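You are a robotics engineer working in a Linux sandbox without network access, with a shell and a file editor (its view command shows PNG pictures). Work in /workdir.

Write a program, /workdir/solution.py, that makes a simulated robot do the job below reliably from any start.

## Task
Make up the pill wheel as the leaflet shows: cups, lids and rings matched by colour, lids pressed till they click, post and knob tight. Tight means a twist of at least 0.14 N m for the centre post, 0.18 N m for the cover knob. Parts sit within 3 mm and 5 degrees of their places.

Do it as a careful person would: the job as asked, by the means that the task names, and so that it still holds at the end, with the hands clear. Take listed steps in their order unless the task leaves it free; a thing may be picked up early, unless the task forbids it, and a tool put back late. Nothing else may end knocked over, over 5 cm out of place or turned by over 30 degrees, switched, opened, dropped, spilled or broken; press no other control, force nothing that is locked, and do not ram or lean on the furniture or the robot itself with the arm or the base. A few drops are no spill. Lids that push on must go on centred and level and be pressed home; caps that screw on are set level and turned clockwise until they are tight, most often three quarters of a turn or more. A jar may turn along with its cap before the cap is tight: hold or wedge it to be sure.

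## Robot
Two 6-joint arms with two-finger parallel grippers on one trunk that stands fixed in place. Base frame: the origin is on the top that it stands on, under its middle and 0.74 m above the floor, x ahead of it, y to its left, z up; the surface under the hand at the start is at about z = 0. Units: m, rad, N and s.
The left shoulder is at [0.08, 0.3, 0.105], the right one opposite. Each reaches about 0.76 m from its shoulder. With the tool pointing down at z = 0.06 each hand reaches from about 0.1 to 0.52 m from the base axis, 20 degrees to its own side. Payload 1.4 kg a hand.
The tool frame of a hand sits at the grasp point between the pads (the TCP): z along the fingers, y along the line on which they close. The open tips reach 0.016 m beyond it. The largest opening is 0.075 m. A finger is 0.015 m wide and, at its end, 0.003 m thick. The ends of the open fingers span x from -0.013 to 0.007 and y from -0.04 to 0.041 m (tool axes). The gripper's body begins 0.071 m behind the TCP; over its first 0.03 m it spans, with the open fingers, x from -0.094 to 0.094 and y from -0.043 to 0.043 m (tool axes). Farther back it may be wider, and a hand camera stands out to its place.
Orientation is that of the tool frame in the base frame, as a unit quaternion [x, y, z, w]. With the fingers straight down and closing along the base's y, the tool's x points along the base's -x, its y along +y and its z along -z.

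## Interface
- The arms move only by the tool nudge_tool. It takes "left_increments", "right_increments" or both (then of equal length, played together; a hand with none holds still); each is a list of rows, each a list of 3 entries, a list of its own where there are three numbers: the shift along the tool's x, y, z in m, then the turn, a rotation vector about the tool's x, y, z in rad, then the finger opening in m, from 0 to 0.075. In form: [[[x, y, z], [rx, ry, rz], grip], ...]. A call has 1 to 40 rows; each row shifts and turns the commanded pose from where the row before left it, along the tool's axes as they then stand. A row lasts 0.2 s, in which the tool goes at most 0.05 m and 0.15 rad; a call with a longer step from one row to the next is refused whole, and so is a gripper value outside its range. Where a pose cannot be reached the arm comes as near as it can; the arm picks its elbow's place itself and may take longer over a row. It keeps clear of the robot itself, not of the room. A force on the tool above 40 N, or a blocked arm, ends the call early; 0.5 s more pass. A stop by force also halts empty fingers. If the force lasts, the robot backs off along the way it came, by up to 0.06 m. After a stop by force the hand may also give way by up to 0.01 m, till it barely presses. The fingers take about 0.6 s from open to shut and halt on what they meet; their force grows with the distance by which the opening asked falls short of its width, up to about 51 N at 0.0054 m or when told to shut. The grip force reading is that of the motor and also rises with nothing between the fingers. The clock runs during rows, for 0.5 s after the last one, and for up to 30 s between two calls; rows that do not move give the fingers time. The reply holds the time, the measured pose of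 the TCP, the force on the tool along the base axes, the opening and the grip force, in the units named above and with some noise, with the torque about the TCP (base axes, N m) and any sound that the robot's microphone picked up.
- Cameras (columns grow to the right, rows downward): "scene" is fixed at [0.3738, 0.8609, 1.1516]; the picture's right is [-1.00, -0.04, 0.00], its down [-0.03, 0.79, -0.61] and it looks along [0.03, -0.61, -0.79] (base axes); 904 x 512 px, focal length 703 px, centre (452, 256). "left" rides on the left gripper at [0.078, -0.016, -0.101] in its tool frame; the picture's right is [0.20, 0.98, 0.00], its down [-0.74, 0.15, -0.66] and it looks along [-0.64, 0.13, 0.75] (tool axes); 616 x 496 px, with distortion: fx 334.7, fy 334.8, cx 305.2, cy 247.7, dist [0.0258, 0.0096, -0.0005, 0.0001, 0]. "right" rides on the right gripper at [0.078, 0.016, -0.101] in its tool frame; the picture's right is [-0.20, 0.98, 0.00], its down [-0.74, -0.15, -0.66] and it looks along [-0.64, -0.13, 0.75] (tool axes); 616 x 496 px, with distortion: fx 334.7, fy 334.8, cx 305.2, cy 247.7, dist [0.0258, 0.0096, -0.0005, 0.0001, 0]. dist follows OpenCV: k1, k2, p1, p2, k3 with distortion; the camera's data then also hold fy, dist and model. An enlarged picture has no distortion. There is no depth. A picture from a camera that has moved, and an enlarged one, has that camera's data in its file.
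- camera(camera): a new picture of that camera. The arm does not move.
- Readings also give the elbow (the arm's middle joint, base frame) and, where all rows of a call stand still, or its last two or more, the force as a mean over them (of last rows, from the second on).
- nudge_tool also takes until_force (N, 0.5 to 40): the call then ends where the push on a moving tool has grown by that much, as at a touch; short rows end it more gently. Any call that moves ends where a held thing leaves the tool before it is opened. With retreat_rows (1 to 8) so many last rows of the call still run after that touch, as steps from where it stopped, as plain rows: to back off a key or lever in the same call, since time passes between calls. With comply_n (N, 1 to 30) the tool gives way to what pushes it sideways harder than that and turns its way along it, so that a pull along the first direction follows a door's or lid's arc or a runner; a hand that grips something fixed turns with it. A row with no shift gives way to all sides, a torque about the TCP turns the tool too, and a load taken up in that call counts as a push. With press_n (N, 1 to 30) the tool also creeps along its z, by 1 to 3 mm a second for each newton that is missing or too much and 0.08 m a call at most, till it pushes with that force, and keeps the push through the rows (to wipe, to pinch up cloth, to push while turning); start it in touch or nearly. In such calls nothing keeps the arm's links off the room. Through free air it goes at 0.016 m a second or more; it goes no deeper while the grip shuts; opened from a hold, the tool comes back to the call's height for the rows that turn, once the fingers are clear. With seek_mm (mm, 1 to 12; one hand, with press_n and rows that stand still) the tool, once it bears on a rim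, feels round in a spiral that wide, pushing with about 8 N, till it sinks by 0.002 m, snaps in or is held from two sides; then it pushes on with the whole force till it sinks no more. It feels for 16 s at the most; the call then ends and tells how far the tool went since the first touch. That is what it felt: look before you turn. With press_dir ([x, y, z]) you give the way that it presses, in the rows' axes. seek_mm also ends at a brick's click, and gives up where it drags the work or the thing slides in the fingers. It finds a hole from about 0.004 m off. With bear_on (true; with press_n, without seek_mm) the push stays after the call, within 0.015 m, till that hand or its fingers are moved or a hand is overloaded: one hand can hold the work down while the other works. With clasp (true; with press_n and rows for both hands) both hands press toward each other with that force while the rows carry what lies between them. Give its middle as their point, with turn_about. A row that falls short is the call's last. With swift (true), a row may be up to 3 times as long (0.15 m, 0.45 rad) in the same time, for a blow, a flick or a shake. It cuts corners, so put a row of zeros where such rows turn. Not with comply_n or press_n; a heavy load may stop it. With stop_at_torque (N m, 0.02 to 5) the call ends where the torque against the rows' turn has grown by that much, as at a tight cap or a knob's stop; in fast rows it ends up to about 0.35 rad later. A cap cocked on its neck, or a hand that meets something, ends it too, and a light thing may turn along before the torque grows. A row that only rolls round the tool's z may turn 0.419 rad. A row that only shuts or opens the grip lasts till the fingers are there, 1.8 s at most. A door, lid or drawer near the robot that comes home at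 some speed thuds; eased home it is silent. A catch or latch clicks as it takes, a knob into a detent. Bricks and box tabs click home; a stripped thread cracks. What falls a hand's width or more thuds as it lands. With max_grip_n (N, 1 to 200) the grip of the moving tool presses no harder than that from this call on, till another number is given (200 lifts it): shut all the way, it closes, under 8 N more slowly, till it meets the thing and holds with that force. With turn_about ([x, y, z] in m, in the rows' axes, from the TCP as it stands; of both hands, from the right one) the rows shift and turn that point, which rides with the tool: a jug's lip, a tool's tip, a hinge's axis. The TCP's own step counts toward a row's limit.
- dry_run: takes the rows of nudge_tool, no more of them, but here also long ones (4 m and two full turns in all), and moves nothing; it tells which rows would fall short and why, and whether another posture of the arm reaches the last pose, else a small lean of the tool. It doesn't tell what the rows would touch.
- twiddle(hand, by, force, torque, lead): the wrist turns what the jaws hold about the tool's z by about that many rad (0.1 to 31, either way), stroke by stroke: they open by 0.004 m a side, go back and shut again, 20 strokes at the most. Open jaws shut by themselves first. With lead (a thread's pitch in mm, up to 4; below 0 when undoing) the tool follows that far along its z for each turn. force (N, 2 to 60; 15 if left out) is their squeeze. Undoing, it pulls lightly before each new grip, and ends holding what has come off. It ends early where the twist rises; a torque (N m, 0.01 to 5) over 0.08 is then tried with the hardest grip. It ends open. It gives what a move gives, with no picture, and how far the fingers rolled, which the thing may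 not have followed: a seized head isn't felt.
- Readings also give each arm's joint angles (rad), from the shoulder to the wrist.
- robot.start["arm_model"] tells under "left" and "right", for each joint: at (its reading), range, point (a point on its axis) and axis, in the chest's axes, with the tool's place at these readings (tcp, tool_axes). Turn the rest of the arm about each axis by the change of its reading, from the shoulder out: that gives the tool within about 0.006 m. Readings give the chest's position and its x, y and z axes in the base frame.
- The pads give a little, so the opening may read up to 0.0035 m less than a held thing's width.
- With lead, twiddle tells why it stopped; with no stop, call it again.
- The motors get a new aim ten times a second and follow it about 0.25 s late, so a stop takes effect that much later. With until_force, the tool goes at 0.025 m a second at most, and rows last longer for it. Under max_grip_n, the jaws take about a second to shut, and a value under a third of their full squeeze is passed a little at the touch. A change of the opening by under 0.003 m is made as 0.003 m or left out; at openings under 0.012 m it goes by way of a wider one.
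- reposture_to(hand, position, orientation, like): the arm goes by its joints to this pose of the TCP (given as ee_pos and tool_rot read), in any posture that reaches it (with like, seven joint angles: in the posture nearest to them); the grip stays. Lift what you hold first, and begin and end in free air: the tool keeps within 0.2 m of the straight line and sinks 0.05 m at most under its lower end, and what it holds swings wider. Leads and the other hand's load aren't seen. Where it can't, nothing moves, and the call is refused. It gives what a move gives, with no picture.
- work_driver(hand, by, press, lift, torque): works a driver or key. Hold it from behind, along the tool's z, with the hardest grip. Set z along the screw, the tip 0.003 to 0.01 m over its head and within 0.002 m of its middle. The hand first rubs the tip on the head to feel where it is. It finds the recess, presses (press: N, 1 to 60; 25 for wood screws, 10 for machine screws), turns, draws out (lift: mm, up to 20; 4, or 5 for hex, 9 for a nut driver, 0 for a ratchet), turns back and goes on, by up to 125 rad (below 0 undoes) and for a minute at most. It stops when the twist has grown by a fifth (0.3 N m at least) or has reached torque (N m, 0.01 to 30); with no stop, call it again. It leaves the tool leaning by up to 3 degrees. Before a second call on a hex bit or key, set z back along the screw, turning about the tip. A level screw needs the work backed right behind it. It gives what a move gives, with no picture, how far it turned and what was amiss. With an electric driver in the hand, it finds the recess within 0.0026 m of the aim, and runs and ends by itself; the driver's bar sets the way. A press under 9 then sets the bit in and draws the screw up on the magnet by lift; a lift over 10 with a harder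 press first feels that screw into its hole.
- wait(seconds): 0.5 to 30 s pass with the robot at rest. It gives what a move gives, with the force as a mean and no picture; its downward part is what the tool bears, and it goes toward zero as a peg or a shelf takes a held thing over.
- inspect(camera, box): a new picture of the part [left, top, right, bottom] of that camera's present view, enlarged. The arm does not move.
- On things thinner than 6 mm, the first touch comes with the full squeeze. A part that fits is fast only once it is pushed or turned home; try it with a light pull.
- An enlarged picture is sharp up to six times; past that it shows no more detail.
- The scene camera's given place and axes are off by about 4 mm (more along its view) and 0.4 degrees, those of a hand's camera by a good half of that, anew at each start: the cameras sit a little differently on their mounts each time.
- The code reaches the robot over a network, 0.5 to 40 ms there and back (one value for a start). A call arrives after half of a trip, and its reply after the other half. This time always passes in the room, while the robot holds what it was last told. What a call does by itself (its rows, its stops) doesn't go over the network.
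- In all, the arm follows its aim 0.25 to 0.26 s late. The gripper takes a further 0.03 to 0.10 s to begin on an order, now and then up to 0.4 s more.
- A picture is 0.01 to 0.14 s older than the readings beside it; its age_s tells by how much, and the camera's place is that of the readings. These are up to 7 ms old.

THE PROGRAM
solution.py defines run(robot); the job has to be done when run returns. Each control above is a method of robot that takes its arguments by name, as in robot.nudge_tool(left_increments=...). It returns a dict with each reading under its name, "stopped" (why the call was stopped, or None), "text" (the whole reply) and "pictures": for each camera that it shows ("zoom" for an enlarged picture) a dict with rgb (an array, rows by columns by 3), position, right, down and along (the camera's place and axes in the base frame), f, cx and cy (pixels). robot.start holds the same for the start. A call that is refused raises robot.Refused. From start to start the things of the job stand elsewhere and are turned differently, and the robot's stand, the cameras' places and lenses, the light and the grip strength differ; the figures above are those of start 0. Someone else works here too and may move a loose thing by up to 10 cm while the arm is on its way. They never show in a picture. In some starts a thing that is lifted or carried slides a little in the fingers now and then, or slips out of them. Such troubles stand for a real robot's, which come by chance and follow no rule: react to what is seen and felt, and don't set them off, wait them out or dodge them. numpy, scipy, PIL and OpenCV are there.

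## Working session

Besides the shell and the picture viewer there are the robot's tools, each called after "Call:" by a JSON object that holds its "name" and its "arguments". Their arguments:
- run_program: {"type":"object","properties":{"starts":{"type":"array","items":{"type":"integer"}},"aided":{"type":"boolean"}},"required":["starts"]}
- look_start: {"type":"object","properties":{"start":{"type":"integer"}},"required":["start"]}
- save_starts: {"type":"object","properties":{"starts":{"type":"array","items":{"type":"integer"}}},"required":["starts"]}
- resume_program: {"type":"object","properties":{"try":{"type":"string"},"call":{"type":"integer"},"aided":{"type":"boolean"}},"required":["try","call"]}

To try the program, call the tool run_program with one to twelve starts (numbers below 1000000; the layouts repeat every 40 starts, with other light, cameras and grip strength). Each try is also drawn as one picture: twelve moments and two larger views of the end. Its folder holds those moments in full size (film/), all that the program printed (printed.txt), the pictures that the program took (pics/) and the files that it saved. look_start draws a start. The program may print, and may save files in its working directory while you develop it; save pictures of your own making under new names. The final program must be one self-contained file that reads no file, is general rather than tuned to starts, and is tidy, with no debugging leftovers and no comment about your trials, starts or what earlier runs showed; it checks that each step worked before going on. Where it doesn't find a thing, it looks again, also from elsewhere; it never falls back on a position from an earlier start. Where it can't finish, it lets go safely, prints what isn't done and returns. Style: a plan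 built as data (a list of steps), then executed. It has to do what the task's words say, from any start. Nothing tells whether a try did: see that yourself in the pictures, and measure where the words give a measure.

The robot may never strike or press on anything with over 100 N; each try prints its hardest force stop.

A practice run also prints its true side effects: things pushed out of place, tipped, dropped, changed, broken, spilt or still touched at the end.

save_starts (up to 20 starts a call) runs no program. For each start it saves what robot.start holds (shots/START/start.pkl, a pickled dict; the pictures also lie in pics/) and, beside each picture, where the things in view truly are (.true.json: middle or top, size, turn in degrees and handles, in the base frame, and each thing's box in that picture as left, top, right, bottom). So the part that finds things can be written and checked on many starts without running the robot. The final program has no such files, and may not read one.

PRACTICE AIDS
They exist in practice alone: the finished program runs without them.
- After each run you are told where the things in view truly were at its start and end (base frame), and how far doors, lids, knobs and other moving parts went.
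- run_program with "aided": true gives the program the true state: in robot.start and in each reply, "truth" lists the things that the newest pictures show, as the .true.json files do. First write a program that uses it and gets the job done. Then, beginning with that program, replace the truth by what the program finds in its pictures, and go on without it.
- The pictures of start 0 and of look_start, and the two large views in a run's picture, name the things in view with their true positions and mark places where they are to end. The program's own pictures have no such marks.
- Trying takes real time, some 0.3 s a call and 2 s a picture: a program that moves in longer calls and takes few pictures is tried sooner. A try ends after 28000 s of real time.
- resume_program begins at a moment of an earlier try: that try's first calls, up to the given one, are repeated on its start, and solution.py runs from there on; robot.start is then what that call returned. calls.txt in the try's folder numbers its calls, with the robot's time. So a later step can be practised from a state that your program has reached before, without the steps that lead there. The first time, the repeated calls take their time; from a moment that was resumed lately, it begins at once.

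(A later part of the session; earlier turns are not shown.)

```bash
cd /workdir && cat src/a_head.py src/b_view.py src/c_arm.py
```

```text
"""Makes up the pill wheel: post, cups, lids, cover and knob, in the leaflet's order.

The left hand assembles with its fingers upright. Things beyond that reach are
first fetched to a free spot, by the right hand or by the leaning left hand.
Every grasp and every fit is lined up and checked with the hand's own camera.
"""
import itertools
from dataclasses import dataclass
from functools import cached_property, lru_cache

import cv2
import numpy as np
from scipy.optimize import least_squares
from scipy.spatial import ConvexHull
from scipy.spatial.transform import Rotation

# The kit. Outlines are solids of revolution: (radius, height) of each rim, in metres.
COLOURS = ("red", "orange", "yellow", "green", "blue", "purple", "pink")  # clockwise
DECK = 0.014
RING_CIRCLE = 0.058
DISC = ((0.1, 0.0), (0.1, 0.0125), (0.0985, DECK))
RING = ((0.021, DECK), (0.021, DECK + 0.009))
STUD_TOP = 0.025
POST_BODY, POST_TOP = 0.042, 0.068
COVER_RADIUS, COVER_ROOF, BORE_RADIUS = 0.085, 0.042, 0.0037
SEAT_HEIGHTS = {"post": DECK, "cup": DECK, "lid": DECK + 0.022, "cover": DECK + 0.002, "knob": DECK + 0.059}
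SHAPES = {
    "cup": ((0.015, 0.0), (0.01735, 0.002), (0.0174, 0.0215), (0.015, 0.028)),
    "lid": ((0.0178, 0.0), (0.0176, 0.0103), (0.0167, 0.0113)),
    "knob": ((0.0143, 0.0), (0.0147, 0.014), (0.012, 0.018)),
    "post": ((0.0126, 0.0), (0.0124, POST_BODY)),
    "cover": ((0.0169, 0.04), (0.0169, 0.0558), (0.016, 0.057)),  # its hub
}
HUES = {  # first hue, last hue, least and greatest saturation
    "red": (-6, 16, 0.52, 1.0), "orange": (16, 34, 0.62, 1.0), "yellow": (37, 62, 0.6, 1.0),
    "green": (85, 148, 0.25, 1.0), "teal": (150, 192, 0.25, 1.0), "blue": (198, 245, 0.22, 1.0),
    "purple": (250, 308, 0.22, 1.0), "pink": (312, 367, 0.13, 0.56),
}
HUES_IN_SHEEN = {"red": (4, 14, 0.36, 1.0), "orange": (17, 29.5, 0.48, 1.0), "yellow": (43, 66, 0.42, 1.0)}
WHITE_TINT, GRIPPER_TINT = (1.04, 1.0, 0.93), (1.09, 1.0, 0.85)

UP = np.array([0.0, 0.0, 1.0])
FINGERS_DOWN = np.diag([-1.0, 1.0, -1.0])


class Trouble(Exception):
    """A step did not come out as it should."""


def turn(vector):
    return cv2.Rodrigues(np.asarray(vector, float))[0]


def turn_vector(matrix):
    return Rotation.from_matrix(matrix).as_rotvec()


def heading(angle):
    return np.array([np.cos(angle), np.sin(angle), 0.0])


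def bearing(vector):
    return np.arctan2(vector[1], vector[0])


def wrap(angle):
    return (angle + np.pi) % (2 * np.pi) - np.pi


def span(a, b):
    """Distance between two places, seen from above."""
    return float(np.hypot(a[0] - b[0], a[1] - b[1]))


@dataclass
class Pose:
    R: np.ndarray
    p: np.ndarray

    def __matmul__(self, other):
        if isinstance(other, Pose):
            return Pose(self.R @ other.R, self.R @ other.p + self.p)
        return np.asarray(other, float) @ self.R.T + self.p

    def inverse(self):
        return Pose(self.R.T, -self.R.T @ self.p)

    def shifted(self, by):
        return Pose(self.R, self.p + by)

    @property
    def tilt(self):
        return float(np.arccos(np.clip(self.R[2, 2], -1, 1)))


def standing(place, yaw=0.0):
    return Pose(turn(UP * yaw), np.array(place, float))


def facing(yaw, pitch=0.0):
    """Tool axes with a level closing line, the fingers leaning toward yaw by pitch."""
    return turn(UP * yaw) @ turn([0, -pitch, 0]) @ FINGERS_DOWN


def ring_place(colour):
    return RING_CIRCLE * heading(-2 * np.pi * COLOURS.index(colour) / len(COLOURS))


# ---------------------------------------------------------------- pictures

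class View:
    """A picture without distortion, and the pose of the camera that took it."""

    def __init__(self, picture, gains=(1.0, 1.0, 1.0)):
        self.focal = np.array([picture["f"], picture.get("fy", picture["f"])], float)
        self.centre = np.array([picture["cx"], picture["cy"]], float)
        self.K = np.array([[self.focal[0], 0, self.centre[0]], [0, self.focal[1], self.centre[1]], [0, 0, 1]])
        rgb = np.ascontiguousarray(picture["rgb"])
        if "dist" in picture:
            rgb = cv2.undistort(rgb, self.K, np.array(picture["dist"], float))
        axes = np.array([picture["right"], picture["down"], picture["along"]], float).T
        self.pose = Pose(Rotation.from_matrix(axes).as_matrix(), np.array(picture["position"], float))
        self.size = np.array(rgb.shape[1::-1])
        self.rgb = np.minimum(rgb * np.float32(gains) / 255, 1)
        self.light = self.rgb ** 2.2
        self.tone = cv2.transform(np.log(self.rgb + 0.08), np.array([[1, -1, 0], [0, -1, 1], [0.13, 0.13, 0.13]]))
        smooth = cv2.GaussianBlur(self.rgb, (0, 0), 0.8)
        self.hue, self.sat, self.val = cv2.split(cv2.cvtColor(smooth, cv2.COLOR_RGB2HSV))
        wood = self.coloured(26, 47, 0.24, 0.6) & (self.val > 0.35)
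        enough = wood.mean() > 0.03
        self.wood_val = float(np.percentile(self.val[wood], 60)) if enough else float(np.median(self.val))
        self.wood_sat = float(np.median(self.sat[wood])) if enough else 0.38
        self.masks = {}
        self.gripper = self.mask("dark")

    def project(self, points):
        local = (np.asarray(points, float) - self.pose.p) @ self.pose.R
        return local[..., :2] / np.maximum(local[..., 2:], 1e-3) * self.focal + self.centre

    def scale(self, point):
        """Pixels to a metre at that point."""
        return self.focal[0] / max((point - self.pose.p) @ self.pose.R[:, 2], 1e-3)

    def shows(self, point, margin=0.0):
        """Whether the point, with this many metres round it, is inside the picture."""
        pixel, rim = self.project(point), margin * self.scale(point)
        return bool((pixel > rim).all() and (pixel < self.size - rim).all())

    def covered(self, balls):
        """A mask of what these spheres hide."""
        hidden = np.zeros(self.val.shape, np.float32)
        for *middle, radius in balls:
            if radius * self.scale(middle) < 0.4 * self.focal[0]:
                cv2.circle(hidden, self.project(middle).clip(-5000, 5000).astype(int).tolist(), int(radius * self.scale(middle)), 1, -1)
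        return hidden

    def coloured(self, first, last, least, most):
        return ((self.hue - first) % 360 < last - first) & (self.sat > least) & (self.sat <= most)

    def mask(self, paint):
        """How well each pixel agrees with a paint, from 0 to 1."""
        if paint not in self.masks:
            value = self.val / self.wood_val
            if paint in HUES:
                found = self.coloured(*HUES[paint]) & (value > 0.14)
                if paint in HUES_IN_SHEEN:
                    found |= self.coloured(*HUES_IN_SHEEN[paint]) & (value > 0.95)
            elif paint.startswith("pale"):
                first, last = HUES[paint.split()[1]][:2]
                found = self.coloured(first - 8, last + 8, 0.08, 1.0)
            elif paint == "grey":
                found = np.clip((0.85 - self.sat / self.wood_sat) / 0.3, 0, 1) * (value > 0.3) * (value < 1.0)
            elif paint == "clear":
                found = np.clip((0.85 - self.sat / self.wood_sat) / 0.3, 0, 1) * (value > 0.45)
            elif paint == "paper":
                found = (self.sat < 0.62 * self.wood_sat) & (value > 0.6)
            else:
                found = (value < 0.48) & (self.sat < 0.4)
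            self.masks[paint] = found.astype(np.float32)
        return self.masks[paint]


def white_balance(colours, tint):
    """Gains for red, green and blue that give these colours the tint they have in plain light."""
    levels = np.log(colours.reshape(-1, 3) + 0.004)
    cast = np.median(levels - levels[:, 1:2], axis=0) - np.log(tint)
    return np.exp(-0.8 * (cast - cast.mean()))


class Camera:
    """A camera, freed of its colour cast. That shows on the white points named, or else on the hand's own gripper."""

    def __init__(self, robot, name, whites=None):
        self.robot, self.name = robot, name
        first = View(robot.start["pictures"][name])
        self.given, self.focal, self.centre, self.size = first.pose, first.focal, first.centre, first.size
        if whites is None:
            self.gains = white_balance(first.rgb[-70:-6, self.size[0] // 3:-self.size[0] // 3], GRIPPER_TINT)
        else:
            colours = [colour for colour in sample(first.rgb, first.project(whites)) if 0.45 < colour.max() < 0.98]
            self.gains = white_balance(np.array(colours + [WHITE_TINT] * 10), WHITE_TINT)

    def view(self, pose, at=None, radius=0.04):
        """A new picture; enlarged round a point, if one is named, as seen from the camera's pose."""
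        if at is None:
            return View(self.robot.camera(camera=self.name)["pictures"][self.name], self.gains)
        local = pose.inverse() @ at
        depth = max(local[2], 0.03)
        half = self.size * np.clip(radius * self.focal[0] * np.linalg.norm(local) / depth ** 2 / self.size[1], 1 / 12, 0.5)
        middle = np.clip(local[:2] / depth * self.focal + self.centre, half, self.size - half)
        box = np.concatenate([middle - half, middle + half]).round().tolist()
        return View(self.robot.inspect(camera=self.name, box=box)["pictures"]["zoom"], self.gains)

    def look(self, at=None, radius=0.04):
        return self.view(self.given, at, radius)


def sample(image, pixels):
    grid = np.asarray(pixels, np.float32)
    rows = grid.reshape(-1, grid.shape[-2], 2)
    return cv2.remap(image, rows, None, cv2.INTER_LINEAR).reshape(grid.shape[:-1] + image.shape[2:])


def rims(shape, place=(0.0, 0.0, 0.0), count=60):
    angles = np.linspace(0, 2 * np.pi, count, endpoint=False)
    circle = np.stack([np.cos(angles), np.sin(angles), 0 * angles], 1)
    return np.concatenate([circle * radius + UP * height for radius, height in shape]) + place


def silhouette(view, pose, points):
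    pixels = view.project(pose @ points).astype(np.float32)
    order = cv2.convexHull(pixels, returnPoints=False)[:, 0]
    return points[order], pixels[order]


def outline(view, pose, points, count=64):
    """Evenly spaced points on a convex solid's outline, their pixels and outward normals."""
    corners, pixels = silhouette(view, pose, points)
    sides = np.roll(pixels, -1, 0) - pixels
    lengths = np.linalg.norm(sides, axis=1) + 1e-9
    ends = np.cumsum(lengths)
    along = (np.arange(count) + 0.5) * ends[-1] / count
    side = np.searchsorted(ends, along)
    part = (1 - (ends[side] - along) / lengths[side])[:, None]
    spots = corners[side] * (1 - part) + np.roll(corners, -1, 0)[side] * part
    seen = view.project(pose @ spots)
    normals = sides[side][:, ::-1] * [1, -1] / lengths[side][:, None]
    normals *= np.sign(((seen - pixels.mean(0)) * normals).sum(1))[:, None]
    return spots, seen, normals


def paint_tone(view, paint, pixels):
    """The colour that a paint has within this outline, or None if it isn't there."""
    left, top = np.clip(pixels.min(0), 0, view.size).astype(int)
    right, bottom = np.clip(pixels.max(0) + 1, 0, view.size).astype(int)
    inside = np.zeros((bottom - top, right - left), np.uint8)
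    if inside.size:
        cv2.fillConvexPoly(inside, (pixels - [left, top]).astype(np.int32), 1)
    tones = view.tone[top:bottom, left:right][inside * view.mask(paint)[top:bottom, left:right] > 0.5]
    return np.median(tones, axis=0) if len(tones) > 10 else None


def edge_offsets(view, paint, pixels, normals, reach):
    """How far along each normal the paint ends; nan where it doesn't, or where a finger hides it."""
    tone = paint_tone(view, paint, pixels)
    if tone is None:
        return np.full(len(pixels), np.nan)
    steps = np.arange(-reach - 5, reach + 5.1, 0.5)
    line = pixels[:, None] + normals[:, None] * steps[:, None]
    unlike = np.square(sample(view.tone, line) - tone).sum(2)
    total = np.cumsum(1 - np.minimum(unlike / max(np.percentile(unlike[:, -4:].mean(1), 45), 0.01), 1), 1)
    fall = (2 * total[:, 7:-7] - total[:, :-14] - total[:, 14:]) / 7
    near = 1 - 0.4 * (steps[7:-7] / (reach + 2)) ** 2
    best = np.argmax(fall * near, 1)
    rough = steps[7:-7][best] + 0.25
    change = np.square(np.diff(sample(view.light, line), axis=1)).sum(2) + 1e-12
    middles = steps[:-1] + 0.25
    for width in (2.0, 1.5):
        weight = change * np.exp(-0.5 * ((middles - rough[:, None]) / width) ** 2)
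        rough = (weight * middles).sum(1) / weight.sum(1)
    beyond = pixels + normals * (rough[:, None] + 4)
    good = ((beyond > 6) & (beyond < view.size - 6)).all(1) & (fall[np.arange(len(best)), best] > 0.2)
    return np.where(good & (sample(view.gripper, beyond) < 0.5), rough, np.nan)


def fit(view, solids, guess, slack, sway, hidden_by=()):
    """Pulls the outlines of painted solids onto the picture's edges.

    slack (m) and sway (rad) say how far off the guess may be; hidden_by lists pixel
    polygons where no edge is to be taken. Returns the pose and the share of the
    outline in view that lies on an edge.
    """
    middle = np.mean([points.mean(0) for _, points in solids], 0)
    pose, share = guess, 0.0
    widest = max(3.0, min(40.0, np.max(slack) * view.scale(guess @ middle)))
    looseness = np.concatenate([np.broadcast_to(slack, 3), np.broadcast_to(sway, 3)])
    for reach in (widest, 0.6 * widest + 1, 0.25 * widest + 2, 3.0, 2.5):
        shapes = [(paint, silhouette(view, pose, points)[1]) for paint, points in solids]
        found, in_picture, in_all = [], 0, 0
        for index, (paint, points) in enumerate(solids):
            spots, pixels, normals = outline(view, pose, points)
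            covers = [s for i, (p, s) in enumerate(shapes) if p == paint and i != index] + list(hidden_by)
            free = np.array([all(cv2.pointPolygonTest(c, tuple(map(float, u)), True) < -3 for c in covers) for u in pixels])
            offsets = edge_offsets(view, paint, pixels, normals, reach)
            good = free & np.isfinite(offsets)
            in_picture += np.sum(free & ((pixels > 8) & (pixels < view.size - 8)).all(1) & (sample(view.gripper, pixels + 4 * normals) < 0.5))
            in_all += np.sum(free)
            found.append((spots[good], (pixels + normals * offsets[:, None])[good], normals[good]))
        spots, edges, normals = (np.concatenate(column) for column in zip(*found))
        if len(spots) < 12:
            return guess, 0.0
        for _ in range(4):
            world, pivot = pose @ spots, pose @ middle
            miss = ((view.project(world) - edges) * normals).sum(1)
            pull = np.stack([((view.project(world + 1e-5 * axis) - edges) * normals).sum(1) - miss for axis in np.eye(3)], 1) / 1e-5
            slopes = np.hstack([pull, np.cross(world - pivot, pull)])
            weights = 1 / (1 + (miss / (0.3 * reach)) ** 2) / max(4.0, 0.1 * reach ** 2)
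            moved = np.concatenate([pivot - guess @ middle, turn_vector(pose.R @ guess.R.T)])
            normal = slopes.T @ (slopes * weights[:, None]) + np.diag(looseness ** -2.0)
            step = -np.linalg.solve(normal, slopes.T @ (weights * miss) + moved * looseness ** -2.0)
            R = turn(step[3:]) @ pose.R
            pose = Pose(R, pivot + step[:3] - R @ middle)
        share = np.sum(np.abs(miss) < 1.0 + 0.00025 * view.scale(pivot)) / max(in_picture, 0.75 * in_all / len(solids) ** 0.5)
    return pose, share


def match(view, paint, points, guess, slack):
    """Slides a solid's silhouette over the picture; returns the pose where it agrees best, and how well."""
    middle = guess @ points.mean(0)
    at = view.project(middle)
    shape = silhouette(view, guess, points)[1] - at
    shrink = min(1.0, 14 / np.abs(shape).max())
    body = np.zeros((45, 45), np.uint8)
    cv2.fillConvexPoly(body, np.round(shape * shrink + 22).astype(np.int32), 1)
    band = cv2.dilate(body, np.ones((9, 9), np.uint8)) - body
    kernel = (body / body.sum() - 0.7 * band / band.sum()).astype(np.float32)
    small = cv2.resize(view.mask(paint), None, fx=shrink, fy=shrink, interpolation=cv2.INTER_AREA)
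    score = cv2.filter2D(small, -1, kernel, borderType=cv2.BORDER_CONSTANT)
    pixels = (np.stack(np.indices(score.shape)[::-1], -1) + 0.5) / shrink - 0.5
    score[np.linalg.norm(pixels - at, axis=2) > slack * view.scale(middle) + 1 / shrink] = -1
    best = np.unravel_index(np.argmax(score), score.shape)
    shift = view.pose.R[:, :2] @ (pixels[best] - at) / view.scale(middle)
    ray = (middle + shift - view.pose.p) / np.linalg.norm(middle + shift - view.pose.p)
    return guess.shifted(shift + ray * np.clip(shift[2] / max(-ray[2], 0.1), -slack, slack)), float(score[best])


def edge_slants(view, blur):
    """The slant of the edge at each pixel, as a vector at twice its angle; short where the edge is faint."""
    smooth = cv2.GaussianBlur(np.log(view.rgb + 0.08), (0, 0), blur)
    across, down = (cv2.Sobel(smooth, -1, *order) * blur / 8 for order in ((1, 0), (0, 1)))
    slants = np.dstack([(down ** 2 - across ** 2).sum(2), -2 * (across * down).sum(2)])
    return slants / ((across ** 2 + down ** 2).sum(2, keepdims=True) + 0.0003)


def hub_edges(view, pose):
    """Points on the edges of the cover's hub that the camera can see, and the way that each edge runs."""
    foot, (radius, shoulder), top = SHAPES["cover"]
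    near = heading(bearing(pose.inverse() @ view.pose.p))
    flank = rims((foot, (radius, shoulder)), count=32)
    circles = np.vstack([rims((top,), count=32), rims(((BORE_RADIUS, top[1]),), count=12), flank[flank @ near > 0]])
    sides = [side * radius * np.cross(UP, near) + UP * height for side in (-1, 1) for height in np.linspace(COVER_ROOF, shoulder, 8)]
    return pose @ np.vstack([circles, sides]), np.vstack([np.cross(UP, circles), [0.01 * UP] * len(sides)]) @ pose.R.T


def match_hub(view, guess, slack):
    """Shifts the cover till its hub's edges lie on the picture's, whatever their colour; returns the pose and how well."""
    pose = guess
    for reach, step in ((slack, 0.001), (0.0012, 0.0003), (0.0004, 0.0001)):
        points, ways = hub_edges(view, pose)
        slant = 2 * bearing((view.project(points + 0.01 * ways) - view.project(points)).T)
        ray = points.mean(0) - view.pose.p
        aside, along = np.arange(-reach, reach + step / 2, step), np.linspace(-1, 1, 7) * min(5 * reach, slack)
        shifts = np.array(list(itertools.product(aside, aside, along))) @ [*view.pose.R.T[:2], ray / np.linalg.norm(ray)]
        slants = edge_slants(view, max(1.2, 0.45 * step * view.scale(points[0])))
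        scores = (sample(slants, view.project(points + shifts[:, None])) * np.c_[np.cos(slant), np.sin(slant)]).sum(2).mean(1)
        pose = pose.shifted(shifts[np.argmax(scores)])
    return pose, float(scores.max())


# ---------------------------------------------------------------- arms

UPPER_ARM, FOREARM, WRIST_LINK = 0.264, 0.2522, 0.074
SHOULDER_OUT, SHOULDER_UP, ELBOW_BEND = 0.02, 0.105, 0.2404
CRANK = np.array([0.044, 0.0, 0.1664])  # from the grasp point to the wrist
STOP_WEIGHTS = np.array([1, 1, 0.4, 1, 1, 1])  # a nearly straight elbow has little reach left to give
WIDE_OPEN = 0.075
STILL = [0.0, 0.0, 0.0]
# What an arm's readings may be off by: joint zeros, place and slant of its foot, droop of the wrist, camera mount.
ERROR_SPREAD = np.array([0.02] * 3 + [0.05] * 3 + [0.015] * 3 + [0.008] * 2 + [0.02] * 2 + [0.004] * 3)


def linkage(root, joints):
    """Shoulder, elbow, forearm's end and wrist, and the pose of the tool."""
    swing, lift, elbow, nod, lean, roll = joints
    out = heading(swing)
    pitch = np.pi - ELBOW_BEND - lift - elbow - nod
    links = [root + SHOULDER_OUT * out + SHOULDER_UP * UP]
    for length, slope in ((UPPER_ARM, lift), (FOREARM, lift + elbow), (WRIST_LINK, np.pi - pitch)):
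        links.append(links[-1] + length * (np.sin(slope) * out + np.cos(slope) * UP))
    axes = wrist_axes(swing, pitch, lean, roll)
    return np.array(links), Pose(axes @ FINGERS_DOWN, links[-1] - axes @ CRANK)


def wrist_axes(swing, pitch, lean, roll):
    return turn(UP * swing) @ turn([0, -pitch, 0]) @ turn([lean, 0, 0]) @ turn(UP * roll)


def to_polar(root, pose):
    """Swing and radius of the wrist, height of the grasp point, and the hand's pitch, lean and roll."""
    axes = pose.R @ FINGERS_DOWN
    wrist = pose.p + axes @ CRANK - root
    local = turn(-UP * bearing(wrist)) @ axes
    return np.array([bearing(wrist), np.hypot(wrist[0], wrist[1]), pose.p[2], np.arctan2(-local[0, 2], local[2, 2]),
                     -np.arcsin(np.clip(local[1, 2], -1, 1)), np.arctan2(local[1, 0], local[1, 1])])


def from_polar(root, polar):
    swing, radius, height, pitch, lean, roll = polar
    axes = wrist_axes(swing, pitch, lean, roll)
    place = root + radius * heading(swing) - axes @ CRANK
    return Pose(axes @ FINGERS_DOWN, np.array([place[0], place[1], height]))


def joints_for(root, pose):
    swing, radius, height, pitch, lean, roll = to_polar(root, pose)
    out = radius - WRIST_LINK * np.sin(pitch) - SHOULDER_OUT
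    up = height + (pose.R @ FINGERS_DOWN @ CRANK)[2] + WRIST_LINK * np.cos(pitch) - SHOULDER_UP
    stretch = (out ** 2 + up ** 2 - UPPER_ARM ** 2 - FOREARM ** 2) / (2 * UPPER_ARM * FOREARM)
    elbow = np.arccos(np.clip(stretch, -1, 1))
    lift = np.arctan2(out, up) - np.arctan2(FOREARM * np.sin(elbow), UPPER_ARM + FOREARM * np.cos(elbow))
    return np.array([swing, lift, elbow, np.pi - ELBOW_BEND - pitch - lift - elbow, lean, roll])


def joint_errors(joints, errors):
    pitch = np.pi - ELBOW_BEND - joints[1:4].sum()
    return errors[:6] + [0, 0, 0, errors[11] * np.sin(pitch), errors[12] * np.sin(joints[4]), 0]


class Arm:
    """One arm. Its poses are true ones; what the motors read is corrected by the calibration."""

    def __init__(self, robot, side):
        self.robot, self.side = robot, side
        self.sign = 1 if side == "left" else -1
        self.root = np.array([0.06, 0.3 * self.sign, 0.0])
        back, inward = 2.58, 3.02
        self.lowest = np.array([-inward if self.sign > 0 else -back, -1.53, 0.1, -1.53, -1.53, -2.05])
        self.highest = np.array([back if self.sign > 0 else inward, 2.05, 2.8, 1.53, 1.53, 2.05])
        self.errors = np.zeros(len(ERROR_SPREAD))
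        self.calibrated = False
        self.gap = WIDE_OPEN
        self.load = self.hold = None  # the thing in the hand, and its pose in the tool's axes
        self.hold_as_seen = None
        self.clicked = False
        self.note(robot.start)
        self.camera = Camera(robot, side)
        self.mount = self.reading.inverse() @ self.camera.given
        self.mount_shift = np.zeros(3)

    def note(self, reply):
        self.reply = reply
        self.reading = Pose(Rotation.from_quat(reply[self.side + "_tool_rot"]).as_matrix(),
                            np.array(reply[self.side + "_ee_pos"], float))
        self.opening = reply[self.side + "_opening"]

    def foot(self, errors):
        slant = turn([errors[9], errors[10], 0])
        return Pose(slant, self.root - slant @ self.root + errors[6:9])

    def true_pose(self, reading, errors):
        joints = joints_for(self.root, reading)
        return self.foot(errors) @ linkage(self.root, joints + joint_errors(joints, errors))[1]

    def lens(self, errors):
        """The camera's pose in the tool's axes."""
        return Pose(turn(errors[13:16]) @ self.mount.R, self.mount.p + self.mount_shift)

    @property
    def pose(self):
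        return self.true_pose(self.reading, self.errors)

    def joints(self, pose):
        """What the joints have to read for the tool to be there."""
        true = joints_for(self.root, self.foot(self.errors).inverse() @ pose)
        return true - joint_errors(true - joint_errors(true, self.errors), self.errors)

    def reserve(self, pose):
        """How far the nearest joint stays from its stop, in rad; negative beyond reach."""
        read = self.joints(pose)
        both = np.array([read, read + joint_errors(read, self.errors)])
        return float(min(((both - self.lowest) * STOP_WEIGHTS).min(), (self.highest - both).min()))

    def aim(self, pose):
        """The reading that brings the tool there, or as near as the joints allow."""
        return linkage(self.root, np.clip(self.joints(pose), self.lowest + 0.01, self.highest - 0.01))[1]

    def nearest(self, pose, reserve=0.07):
        """The pose, leaned out and drawn in just enough to be within reach."""
        out = heading(bearing(pose.p - self.root))
        for lean in np.arange(0.0, 0.7, 0.025):
            eased = Pose(turn(np.cross(out, UP) * lean) @ pose.R, pose.p - 0.05 * lean * out)
            if self.reserve(eased) > reserve:
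                return eased
        return self.true_pose(self.aim(pose), self.errors)

    def rows(self, path):
        rows, last = [], self.reading
        for pose in path:
            aim = self.aim(pose)
            for between in line(last, aim, 0.045, 0.14):
                step = last.inverse() @ between
                rows.append([step.p.tolist(), turn_vector(step.R).tolist(), self.gap])
                last = between
        return rows

    def keeps_clear(self, path):
        """Asks the robot whether the arm could follow the path without meeting the robot itself."""
        aims = [self.reading] + [self.aim(pose) for pose in path[::-1][::len(path) // 40 + 1][::-1]]
        steps = [a.inverse() @ b for a, b in zip(aims, aims[1:])]
        rows = [[step.p.tolist(), turn_vector(step.R).tolist(), self.gap] for step in steps]
        return not rows or "would meet" not in self.robot.dry_run(**{self.side + "_increments": rows})["text"]

    def play(self, rows, **options):
        """Runs the rows; tells whether they ended at the torque that the options name."""
        for first in range(0, len(rows), 40):
            self.note(self.robot.nudge_tool(**{self.side + "_increments": rows[first:first + 40]}, **options))
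            self.clicked |= any(sound in self.reply["text"] for sound in ("snap", "click"))
            if self.reply["stopped"]:
                if "stop_at_torque" in options and "torque" in self.reply["stopped"]:
                    return True
                raise Trouble(f"the {self.side} arm {self.reply['stopped']}")
            if "out of reach" in self.reply["text"]:
                break
        return False

    def pause(self, count=1):
        return [[STILL, STILL, self.gap]] * count

    def follow(self, path, **options):
        return self.play(self.rows(path) + self.pause(), **options)

    def move(self, goal, pace=0.02, **options):
        return self.follow(line(self.pose, goal, pace, 0.12), **options)

    def settle(self, goal, within=0.001, tries=4):
        """Nudges the trailing joints on until the tool is at the goal, by half steps once it has overshot."""
        before, part = np.zeros(3), 1.0
        for _ in range(tries):
            miss, swivel = goal.p - self.pose.p, turn_vector(goal.R @ self.pose.R.T)
            if np.linalg.norm(miss * [1, 1, 0.6]) < within and np.linalg.norm(swivel) < 20 * within:
                return
            if miss @ before < -0.6 * before @ before:
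                part = 0.6
            before = miss
            self.move(Pose(turn(part * swivel) @ self.pose.R, self.pose.p + part * miss))

    def press(self, force, depth=0.012):
        """Creeps straight down, by about that depth at most, until it pushes with that force."""
        self.play(self.pause(3 + int(depth / 0.0024)), press_n=force, press_dir=(self.pose.R.T @ -UP).tolist())

    def rise(self, height):
        goal = self.nearest(above(self.pose, height), 0.035)
        self.move(goal)
        self.settle(goal, 0.005, tries=2)

    def jaws(self, gap, **options):
        self.gap = float(np.clip(gap, 0, WIDE_OPEN))
        self.play(self.pause(3), **options)

    def grips(self, thing):
        return -0.006 < self.opening - thing.width < 0.002

    def look(self, at=None, radius=0.04):
        view = self.camera.view(self.pose @ self.lens(self.errors), at, radius)
        self.reading = view.pose @ self.mount.inverse()
        view.pose = self.pose @ self.lens(self.errors)
        view.gripper = view.gripper * view.covered(arm_balls(self, self.pose, self.opening)[0] + [0, 0, 0, 0.005])
        return view


def above(pose, height):
    """Up from a pose of the tool; a leaning hand also draws back a little."""
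    return pose.shifted(height * (UP - 0.35 * pose.R[:, 2] * [1, 1, 0]))


def line(start, end, pace, twist):
    """Poses in even steps after start, up to end."""
    shift, swivel = end.p - start.p, turn_vector(end.R @ start.R.T)
    count = int(max(np.linalg.norm(shift) / pace, np.linalg.norm(swivel) / twist)) + 1
    return [Pose(turn(swivel * k / count) @ start.R, start.p + shift * k / count) for k in range(1, count + 1)]
```

```bash
cd /workdir && cat src/d_table.py src/e_survey.py
```

```text
# ---------------------------------------------------------------- the table and the room on it

BULK = {  # radius, bottom and top of the cylinders that enclose each kind of thing
    "cup": ((0.0175, 0.0, 0.028),), "lid": ((0.018, 0.0, 0.011),), "knob": ((0.015, 0.0, 0.018),),
    "post": ((0.013, 0.0, POST_BODY), (0.003, POST_BODY, POST_TOP)),
    "cover": ((COVER_RADIUS, 0.0, COVER_ROOF), (0.017, COVER_ROOF, 0.057)),
}
PAGE_WIDTH, PAGE_HEIGHT, PAGE_LEAN = 0.42, 0.297, 0.49
WALL_BEHIND_PAGE = 0.22
LEDGE_HEIGHT, LEDGE_DEPTH = 0.37, 0.035  # on the wall
TUCKED = 0.21  # from an arm's foot to its wrist
FIXTURES = np.array([[0, 0, 0.05, 0.04], [0, 0, 0.04, 0.1]]  # x, y, radius, top: the mast's foot and the arms' feet
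                    + [[0.06, y, 0.045, 0.15] for y in (-0.3, 0.3)]
                    + [[0.06 + x, y + side, 0.024, 0.012] for y in (-0.3, 0.3) for x in (-0.016, 0.016)
                       for side in (-0.08, -0.05, 0.05, 0.08)])
MAST = np.array([[-0.35 * rise, 0, 0.08 + rise, 0.025] for rise in np.arange(0.02, 0.45, 0.025)])


@dataclass(eq=False)
class Thing:
    """A loose part. Its pose has the origin in the middle of its underside, and z along its axis."""
    kind: str
    paint: str
    pose: Pose = None
    fitted: bool = False
    tried: tuple = ()  # arms and tool axes with which taking it has failed

    def __str__(self):
        return f"{self.paint} {self.kind}" if self.kind in ("cup", "lid") else self.kind

    @cached_property
    def points(self):
        return rims(SHAPES[self.kind])

    @property
    def middle(self):
        return self.pose @ self.points.mean(0)

    @property
    def upright(self):
        return self.pose.tilt < 0.4

    @property
    def radius(self):
        return BULK[self.kind][0][0]

    @property
    def least_share(self):
        """How much of its outline has to be seen. The grey post stands out little."""
        return 0.3 if self.kind == "post" else 0.5

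    @property
    def width(self):
        """Where the fingers take it."""
        return 2 * max(radius for radius, _ in SHAPES[self.kind])

    def pillars(self, pose):
        if pose.tilt < 0.4:
            return [[*pose.p[:2], radius, pose.p[2] + top] for radius, _, top in BULK[self.kind]]
        discs = [(pose @ (UP * height), radius) for radius, bottom, top in BULK[self.kind]
                 for height in np.linspace(bottom, top, 4)]
        return [[*middle[:2], radius, middle[2] + radius] for middle, radius in discs]

    @cached_property
    def shell(self):
        """Points that stand for the thing while it is carried."""
        circles = [(radius, height) for radius, bottom, top in BULK[self.kind] for height in (bottom, top)]
        circles += [(radius, 0.0) for radius in np.arange(0.01, self.radius - 0.01, 0.02)]
        return rims(circles, count=32 if self.kind == "cover" else 8)


@lru_cache(maxsize=64)
def hand_balls(gap, sign):
    """Spheres that fill the fingers, the gripper and its camera: x, y, z in the tool's axes, and radius."""
    balls = []
    for z in (0.0145, 0.008, 0.0, -0.01, -0.022, -0.036, -0.052):
        radius = np.interp(z, (-0.06, -0.04, -0.02, 0.0, 0.016), (0.013, 0.011, 0.0065, 0.003, 0.0015))
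        first, last = 0.007 - radius, z - 0.021 + 1.4 * radius
        for x in np.linspace(first, last, int((first - last) / max(1.3 * radius, 0.005)) + 2):
            balls += [[x, side * (gap / 2 + radius), z, radius] for side in (-1, 1)]
    balls += [[x, side * (gap / 2 + y), -0.06, 0.011] for x in (-0.087, -0.068, -0.003) for y in (0.008, 0.022) for side in (-1, 1)]
    balls += [[x, y, -0.085, 0.02] for x in (-0.076, -0.044, -0.012) for y in (-0.025, 0.0, 0.025)]
    balls += [[-0.044, 0, z, 0.033] for z in (-0.11, -0.14)]
    balls += [[0.03, -0.006 * sign, -0.12, 0.01], [0.055, -0.011 * sign, -0.115, 0.01], [0.084, -0.017 * sign, -0.109, 0.0185]]
    return np.array(balls)


def arm_balls(arm, pose, gap):
    """Spheres for the hand, for wrist and forearm, and for the upper arm."""
    hand = hand_balls(round(gap, 3), arm.sign)
    joints = joints_for(arm.root, pose)
    shoulder, elbow, cuff, wrist = linkage(arm.root, joints)[0]
    ahead = np.cross(wrist - cuff, np.cross(heading(joints[0]), UP)) / -WRIST_LINK
    fore = [wrist, wrist + 0.055 * ahead] + [cuff + (elbow - cuff) * part for part in np.linspace(0, 1, 6)]
    upper = [shoulder + (elbow - shoulder) * part for part in np.linspace(0, 1, 7)]
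    return (np.column_stack([pose @ hand[:, :3], hand[:, 3]]),
            np.column_stack([fore, np.full(len(fore), 0.038)]), np.column_stack([upper, np.full(len(upper), 0.033)]))


def gap_to_pillars(balls, pillars):
    if not len(pillars):
        return 1.0
    aside = np.linalg.norm(balls[:, None, :2] - pillars[:, :2], axis=2) - pillars[:, 2]
    above = balls[:, None, 2] - pillars[:, 3]
    distance = np.hypot(np.maximum(aside, 0), np.maximum(above, 0)) + np.minimum(np.maximum(aside, above), 0)
    return float((distance - balls[:, 3:]).min())


def gap_to_balls(balls, others):
    return float((np.linalg.norm(balls[:, None, :3] - others[:, :3], axis=2) - balls[:, 3:] - others[:, 3]).min())


class Table:
    """What is known to stand on the table."""

    def __init__(self, robot):
        self.robot = robot
        self.left, self.right = self.arms = Arm(robot, "left"), Arm(robot, "right")
        links = [linkage(arm.root, joints_for(arm.root, arm.reading))[0] for arm in self.arms]
        self.scene = Camera(robot, "scene", np.vstack([np.linspace(*ends[k:k + 2], 60)[18:42] for ends in links for k in (0, 1)]))
        self.wheel = None  # its x points to the red ring
        self.leaflet = None  # origin in the middle of the page's lower edge, x out of the page
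        self.last_seen = np.array([0.35, 0.15, 0.0])  # where a search begins
        self.ground = FIXTURES[:, :2].tolist()  # places known to lie on the table
        self.post, self.cover, self.knob = Thing("post", "grey"), Thing("cover", "clear"), Thing("knob", "teal")
        self.cups = {colour: Thing("cup", colour) for colour in COLOURS}
        self.lids = {colour: Thing("lid", colour) for colour in COLOURS}
        self.things = [self.post, *self.cups.values(), *self.lids.values(), self.cover, self.knob]

    def seat(self, thing):
        """Where the thing belongs, in the wheel's axes."""
        centre = ring_place(thing.paint) if thing.kind in ("cup", "lid") else np.zeros(3)
        return centre + UP * SEAT_HEIGHTS[thing.kind]

    def move_wheel(self, pose):
        for thing in self.things:
            if thing.fitted:
                thing.pose = standing(pose @ self.seat(thing))
        self.wheel = pose

    def lose(self, thing):
        self.last_seen, thing.pose, thing.tried = thing.pose.p, None, ()

    def lose_wheel(self):
        self.last_seen, self.wheel = self.wheel.p, None

    def standing_things(self):
        held = [arm.load for arm in self.arms]
        return [thing for thing in self.things if thing.pose is not None and thing not in held]

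    def on_wheel(self, place):
        return self.wheel is not None and span(place, self.wheel.p) < DISC[0][0]

    def missing(self):
        return [thing for thing in self.things if thing.pose is None]

    def other(self, arm):
        return self.right if arm is self.left else self.left

    @property
    def fixtures(self):
        """The robot's own feet, where the calibration has found them to stand."""
        return FIXTURES + np.append(self.left.errors[6:8], (0, 0))

    def pillars(self, without=None):
        pillars = [pillar for thing in self.standing_things() if thing is not without for pillar in thing.pillars(thing.pose)]
        if self.wheel is not None:
            x, y, z = self.wheel.p
            pillars += [[x, y, 0.1, z + DECK], [x, y, 0.004, z + STUD_TOP]]
            pillars += [[*(self.wheel @ ring_place(colour))[:2], RING[1][0], z + RING[1][1]] for colour in COLOURS]
        return np.array(pillars + self.fixtures.tolist())

    def gap_to_leaflet(self, balls):
        if self.leaflet is None:
            return 1.0
        x, y, z = (self.leaflet.inverse() @ balls[:, :3]).T
        beyond = np.array([x * np.cos(PAGE_LEAN) + z * np.sin(PAGE_LEAN), np.abs(y) - PAGE_WIDTH / 2,
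                           z - PAGE_HEIGHT * np.cos(PAGE_LEAN)])
        page = np.linalg.norm(np.maximum(beyond, 0), axis=0) + np.minimum(beyond.max(0), 0)
        wall = x + WALL_BEHIND_PAGE - np.clip(z + balls[:, 3] - LEDGE_HEIGHT, 0, LEDGE_DEPTH)
        return float((np.minimum(page, wall) - balls[:, 3]).min())


def berth(table, arm):
    """Where the arm waits: out to its own side, as far as the wall allows."""
    poses = [from_polar(arm.root, [swing * arm.sign, radius, 0.14, 0, 0, 0]) for radius in (0.29, TUCKED) for swing in (1.5, 1.9)]
    return max(poses, key=lambda pose: min(table.gap_to_leaflet(np.vstack(arm_balls(arm, pose, WIDE_OPEN))), 0.06))


class Room:
    """Tells how much room one arm has at a pose, among the things as they stand now.

    The other arm counts as waiting at its berth, with a wide margin, unless the room is for a move right now.
    """

    def __init__(self, table, arm, target=None, target_pose=None, right_now=False, floor=0.0):
        self.table, self.arm, self.floor, other = table, arm, floor, table.other(arm)
        self.pillars = table.pillars(without=target)
        self.aimed_at = np.array(target.pillars(target_pose) if target_pose is not None else [])
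        self.balls = np.vstack([MAST, *arm_balls(other, other.pose if right_now else berth(table, other), other.gap)])
        self.balls[:, 3] += 0.0 if right_now else 0.025

    def at(self, pose, gap, carried=None):
        hand, fore, upper = arm_balls(self.arm, pose, gap)
        if carried is not None:
            hand = np.vstack([hand, np.column_stack([pose @ carried, np.zeros(len(carried))])])
        moving = np.vstack([hand, fore])
        # The table and the thing aimed at are well known, so the hand may come nearer to them.
        known = min((moving[:, 2] - moving[:, 3]).min() - self.floor, gap_to_pillars(moving, self.aimed_at))
        return min(3 * known + 0.006, gap_to_pillars(moving, self.pillars), gap_to_balls(np.vstack([moving, upper]), self.balls),
                   gap_to_balls(np.vstack([hand, fore[:2]]), upper) - 0.025, self.table.gap_to_leaflet(moving))


def routes(table, arm, goal):
    """Paths to the goal, best first: up as far as needed, round the arm's foot, drawn in if need be, and down."""
    room = Room(table, arm, right_now=True)
    carried = None if arm.load is None else arm.hold @ arm.load.shell
    wanted = 0.025 if arm.calibrated else 0.04
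    ends = [(pose.p, room.at(pose, arm.gap, carried) - 0.003) for pose in (arm.pose, goal)]
    start, end = (to_polar(arm.root, pose) for pose in (arm.pose, goal))
    hanging = 0.016 if carried is None else max(pose.p[2] - (pose @ carried)[:, 2].min() for pose in (arm.pose, goal))
    lowest = hanging + (POST_TOP + 0.02 if table.missing() else 0.05)
    tight = []
    detours = itertools.product((0.6, 0.32, 0.24, 0.18), np.arange(lowest, 0.22, 0.02))
    for tucked, height in sorted(detours, key=lambda detour: detour[1] - 0.2 * detour[0]):
        corners = [start.copy() for _ in range(3)] + [end.copy() for _ in range(3)]
        for index in (1, 2, 3, 4):
            corners[index][2] = max(corners[index][2], height)
        for index in (2, 3):
            corners[index][1] = min(corners[index][1], tucked)
        path = []
        for a, b in zip(corners, corners[1:]):
            count = int(np.ceil(np.linalg.norm((b - a) / [0.03 / max(a[1], b[1], 0.25), 0.03, 0.025, 0.11, 0.11, 0.135])))
            path += [arm.nearest(from_polar(arm.root, a + (b - a) * k / count)) for k in range(1, count + 1)]
        spare = min((room.at(pose, arm.gap, carried) - min(wanted, *(had + 0.25 * span(pose.p, place) for place, had in ends))
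                     for pose in path), default=0.0)
        if spare >= 0:
            yield path
        elif spare >= 0.008 - wanted:
            tight.append((spare, path))
    yield from (path for _, path in sorted(tight, key=lambda option: -option[0]))


def passable(table, arm, goal, drop=0.0):
    """Whether the hand gets to the goal, the last stretch straight down, without meeting the robot itself."""
    park(table, table.other(arm))
    leeway = [goal.shifted(0.003 * (heading(angle) - UP)) for angle in np.arange(0, 6, 1.5)]
    paths = routes(table, arm, arm.nearest(above(goal, drop)))
    return any(arm.keeps_clear(path + leeway) for path in itertools.islice(paths, 0, 5, 2))


def travel(table, arm, goal):
    """Takes the hand to the goal, or as near as it reaches, with the other arm out of the way."""
    park(table, table.other(arm))
    go(table, arm, goal)


def go(table, arm, goal):
    goal = arm.nearest(goal)
    for _ in range(4):
        path = next(filter(arm.keeps_clear, routes(table, arm, goal)), None) or next(routes(table, arm, goal), None)
        if path is None:
            raise Trouble(f"the {arm.side} arm has no free way")
        arm.follow(path)
        if np.linalg.norm(arm.pose.p - goal.p) < 0.025 and np.linalg.norm(turn_vector(arm.pose.R @ goal.R.T)) < 0.15:
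            return
    raise Trouble(f"the {arm.side} arm falls short")


def park(table, arm):
    if span(arm.pose.p, berth(table, arm).p) > 0.06:
        go(table, arm, berth(table, arm))


# ---------------------------------------------------------------- finding things

CELL = 0.004
GRID = np.stack(np.meshgrid(np.arange(-0.2, 0.92, CELL), np.arange(-0.56, 0.8, CELL), [0.0], indexing="ij"), -1)[:, :, 0]
RANGE_ERROR = {"cup": 0.014, "lid": 0.008, "knob": 0.03, "post": 0.035, "cover": 0.015}  # of a distance told by size


def page_points(across, upward):
    return np.array([[-rise * np.sin(PAGE_LEAN), side, rise * np.cos(PAGE_LEAN)] for side in across for rise in upward])


def in_plain_sight(table, view, leaflet=True):
    """A mask of the picture without the arms and the leaflet."""
    balls = np.vstack([part for arm in table.arms for part in arm_balls(arm, arm.pose, arm.gap)]
                      + [[*arm.root[:2], height, 0.04] for arm in table.arms for height in (0.02, 0.06)])
    free = 1 - view.covered(balls[balls[:, 3] > 0.015] * [1, 1, 1, 1.2])
    if leaflet and table.leaflet is not None:
        page = table.leaflet @ page_points(np.linspace(-0.51, 0.51, 9) * PAGE_WIDTH, np.linspace(0, PAGE_HEIGHT, 7))
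        ahead = [point for point in page if view.scale(point) < view.focal[0] / 0.04]
        if len(ahead) > 2:
            cv2.fillConvexPoly(free, cv2.convexHull(view.project(ahead).astype(np.int32)), 0)
    return free


def from_above(view, image, height):
    """The picture, laid out on the table's grid at that height."""
    return sample(image, view.project(GRID + UP * height))


def disc(radius):
    cells = np.arange(-int(radius / CELL), int(radius / CELL) + 1) * CELL
    return (np.hypot(*np.meshgrid(cells, cells)) <= radius).astype(np.float32)


def mean_round(image, radius):
    return cv2.filter2D(image, -1, disc(radius) / disc(radius).sum(), borderType=cv2.BORDER_CONSTANT)


def find_leaflet(table, view):
    """Fits the leaning page to the paper white in the picture."""
    free = in_plain_sight(table, view, leaflet=False)
    paper = cv2.GaussianBlur(view.mask("paper") * free, (0, 0), 1.5)
    across, upward = np.linspace(-0.5, 0.5, 15) * (PAGE_WIDTH - 0.016), np.linspace(0.008, PAGE_HEIGHT - 0.008, 9)
    page = page_points(across, upward)
    border = np.vstack([page_points(across, (-0.012, PAGE_HEIGHT + 0.012)), page_points(np.array([-0.5, 0.5]) * (PAGE_WIDTH + 0.024), upward)])

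    def share(points, poses):
        cos, sin = np.cos(poses[:, 2:]), np.sin(poses[:, 2:])
        x, y, z = points.T
        pixels = view.project(np.stack([poses[:, :1] + cos * x - sin * y, poses[:, 1:2] + sin * x + cos * y, z + 0 * cos], -1))
        return sample(paper, pixels).sum(1) / (sample(free, pixels).sum(1) + 0.15 * len(points))

    poses = np.array(list(itertools.product(np.arange(0.15, 0.9, 0.04), np.arange(-0.5, 0.55, 0.05), np.pi + np.arange(-1.4, 1.5, 0.2))))
    around = np.array(list(itertools.product((-1, 0, 1), repeat=3))) * [0.02, 0.025, 0.1]
    poses = poses[np.argsort(share(border, poses) - 2 * share(page, poses))[:60]]
    for shrink in (1.0, 1.0, 0.5, 0.5, 0.25, 0.25, 0.12, 0.12):
        trials = (poses[:, None] + shrink * around).reshape(-1, 3)
        scores = (share(page, trials) - share(border, trials)).reshape(len(poses), -1)
        poses += shrink * around[scores.argmax(1)]
    x, y, yaw = poses[scores.max(1).argmax()]
    if scores.max() > 0.3:
        table.leaflet = standing([x, y, 0.0], yaw)


def find_wheel(table, eye, view):
    """Looks for the seven colours in their circle; tells whether they were found."""
    free = in_plain_sight(table, view)
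    paints = [paint for paint, _ in wheel_solids(table)[:len(COLOURS)]]
    maps = [np.minimum(mean_round(from_above(view, view.mask(paint) * free, RING[1][1]), 0.026), 0.12) for paint in paints]
    deck = mean_round(from_above(view, view.mask("paper") * free, DECK), DISC[0][0])
    options = []
    for yaw in np.radians(np.arange(0, 360, 6)):
        offsets = [np.round(turn(UP * yaw) @ ring_place(colour) / CELL).astype(int)[:2] for colour in COLOURS]
        votes = 0.6 * deck + sum(np.roll(found, -offset, (0, 1)) for found, offset in zip(maps, offsets))
        options.append((votes.max(), yaw, np.argmax(votes)))
    votes, yaw, cell = max(options)
    if votes < 0.4:
        return False
    guess = standing(GRID.reshape(-1, 3)[cell], yaw)
    close = eye.look(guess.p, 0.13)
    for slack in (0.014, 0.005):
        guess, share = fit(close, wheel_solids(table), guess, np.array([slack, slack, 0.0005]), np.array([1e-4, 1e-4, 0.15]))
    if share > 0.3:
        table.move_wheel(guess)
    return share > 0.3


def candidates(table, view, free, thing):
    """Places where the picture has a patch of the thing's colour and size that nothing else accounts for."""
    def patches(floor):
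        found = from_above(view, view.mask(thing.paint) * free, floor + BULK[thing.kind][0][2] / 2)
        return mean_round(found, radius) - 0.8 * mean_round(found, 2.2 * radius)

    def within(reach, place):
        return np.linalg.norm(GRID[..., :2] - place[:2], axis=2) < reach

    radius = 0.02 if thing.kind == "post" else thing.radius
    score, floors = patches(0.0), np.zeros(GRID.shape[:2])
    taken = [(0.02, other.middle) for other in table.standing_things() if other is not thing and other.paint == thing.paint]
    taken += [(COVER_RADIUS, other.middle) for other in table.standing_things() if other is table.cover is not thing]
    taken += [(0.105, table.wheel.p)] if table.wheel is not None else []
    for reach, place in taken + [(fixture[2] + 0.01, fixture) for fixture in table.fixtures]:
        score[within(reach, place)] = 0
    if table.cover.fitted:
        roof, height = within(COVER_RADIUS, table.cover.pose.p), table.cover.pose.p[2] + COVER_ROOF
        score[roof], floors[roof] = patches(height)[roof], height
    places = []
    while score.max() > 0.3 and len(places) < 4:
        places.append(GRID.reshape(-1, 3)[np.argmax(score)] + UP * floors.flat[np.argmax(score)])
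        score[within(2 * radius, places[-1])] = 0
    return places


def lying(thing, middle, yaw):
    """The pose of the thing on its side, with its axis toward yaw."""
    axes = turn(UP * yaw) @ turn([0, np.pi / 2, 0])
    return Pose(axes, np.array([middle[0], middle[1], thing.width / 2]) - axes @ thing.points.mean(0))


def locate(view, thing, guess, slack, sway=1e-4, hidden_by=()):
    """The pose of a thing close to the guess, and the share of its outline that is seen there."""
    if thing.kind == "cover":
        return match_hub(view, guess, np.max(slack))
    return fit(view, [(thing.paint, thing.points)], guess, slack, sway, hidden_by)


def pinpoint(view, thing, guess, hidden_by=()):
    """Locates a thing that rests at the guess's height, though it may be a centimetre or two from it."""
    slack = 0.03 if thing.kind == "cover" else 0.018
    pose, score = match_hub(view, guess, slack) if thing.kind == "cover" else match(view, thing.paint, thing.points, guess, slack)
    pose, share = locate(view, thing, pose, 0.005, 1e-4 if guess.tilt < 0.4 else np.array([1e-4, 1e-4, 0.2]), hidden_by)
    middle = thing.points.mean(0)
    distance = np.linalg.norm(pose @ middle - view.pose.p)
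    ray, back = (pose @ middle - view.pose.p) / distance, guess @ middle - pose @ middle
    # The distance is told by the thing's size, by the height at which it rests, and by the guess.
    shifts = (0.0, back[2] / min(ray[2], -0.05), back @ ray)
    spreads = np.array([RANGE_ERROR[thing.kind] * distance, 0.002 / ray[2], slack / 2])
    return pose.shifted(ray * np.average(shifts, weights=spreads ** -2)), share * (score > 0.3)


def stud_shown(view, pose):
    """How much a thin rod stands out where the post's stud would be."""
    rod = view.project(pose @ np.outer(np.linspace(POST_BODY + 0.008, POST_TOP - 0.002, 12), UP))
    across = (rod[-1] - rod[0])[::-1] * [1, -1] / (np.linalg.norm(rod[-1] - rod[0]) + 1e-6) * view.scale(pose.p)
    profile = sample(view.tone, rod[:, None] + np.outer(np.linspace(-0.006, 0.006, 13), across)).mean(0)
    return np.linalg.norm(profile[4:9, None] - profile[[0, -1]], axis=2).min(1).max()


def looks_hollow(view, pose, top):
    inner = view.project(pose @ rims(((0.004, top), (0.007, top), (0.01, top))))
    rim = view.project(pose @ rims(((0.0142, top),)))
    return np.median(sample(view.val, inner)) < 0.85 * np.median(sample(view.val, rim))


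def readings(view, thing, place):
    """The ways in which the patch at this place could be the thing: how well each fits, and the pose."""
    pose, share = pinpoint(view, thing, standing(place))
    if thing.kind in ("cup", "lid"):
        hollow = looks_hollow(view, pose, SHAPES[thing.kind][-1][1])
        return [(share - 0.25 * (hollow != (thing.kind == "cup")), pose)]
    if thing.kind != "post":
        return [(share, pose)]
    found = [(share, pose)]
    for yaw in np.radians(np.arange(0, 180, 22.5)):
        pose, share = pinpoint(view, thing, lying(thing, place, yaw))
        found += [(share, pose), (share, lying(thing, pose @ thing.points.mean(0), bearing(-pose.R[:, 2])))]
    return sorted(((share - 0.3 + 2 * min(stud_shown(view, pose), 0.15), pose) for share, pose in found), key=lambda pair: -pair[0])


def survey(table, eye):
    """Takes a picture and finds in it what is missing, or no longer where it was."""
    view = eye.look()
    if table.wheel is None:
        find_wheel(table, eye, view)
    free = in_plain_sight(table, view)
    loose = [thing for thing in table.things if not thing.fitted and all(arm.load is not thing for arm in table.arms)]
    for thing in loose:
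        places = candidates(table, view, free, thing)
        if thing.pose is not None:
            if any(span(place, thing.middle) < thing.radius + 0.004 for place in places) and thing is not table.cover:
                continue
            places = [place for place in places if 0.02 < span(place, thing.middle) < 0.14]
        for place in places:
            close = eye.look(place + thing.points.mean(0), 0.06 if thing is table.cover else 0.05)
            alike = [other for other in table.things if other.paint == thing.paint]
            (score, pose), seen = max(((readings(close, other, place)[0], other) for other in alike), key=lambda pair: pair[0][0])
            if score > (0.7 if seen.kind in ("cup", "lid") else 0.55) and seen in loose:
                seen.pose = pose
                table.ground.append(pose.p[:2].tolist())
                if seen is thing:
                    break
```

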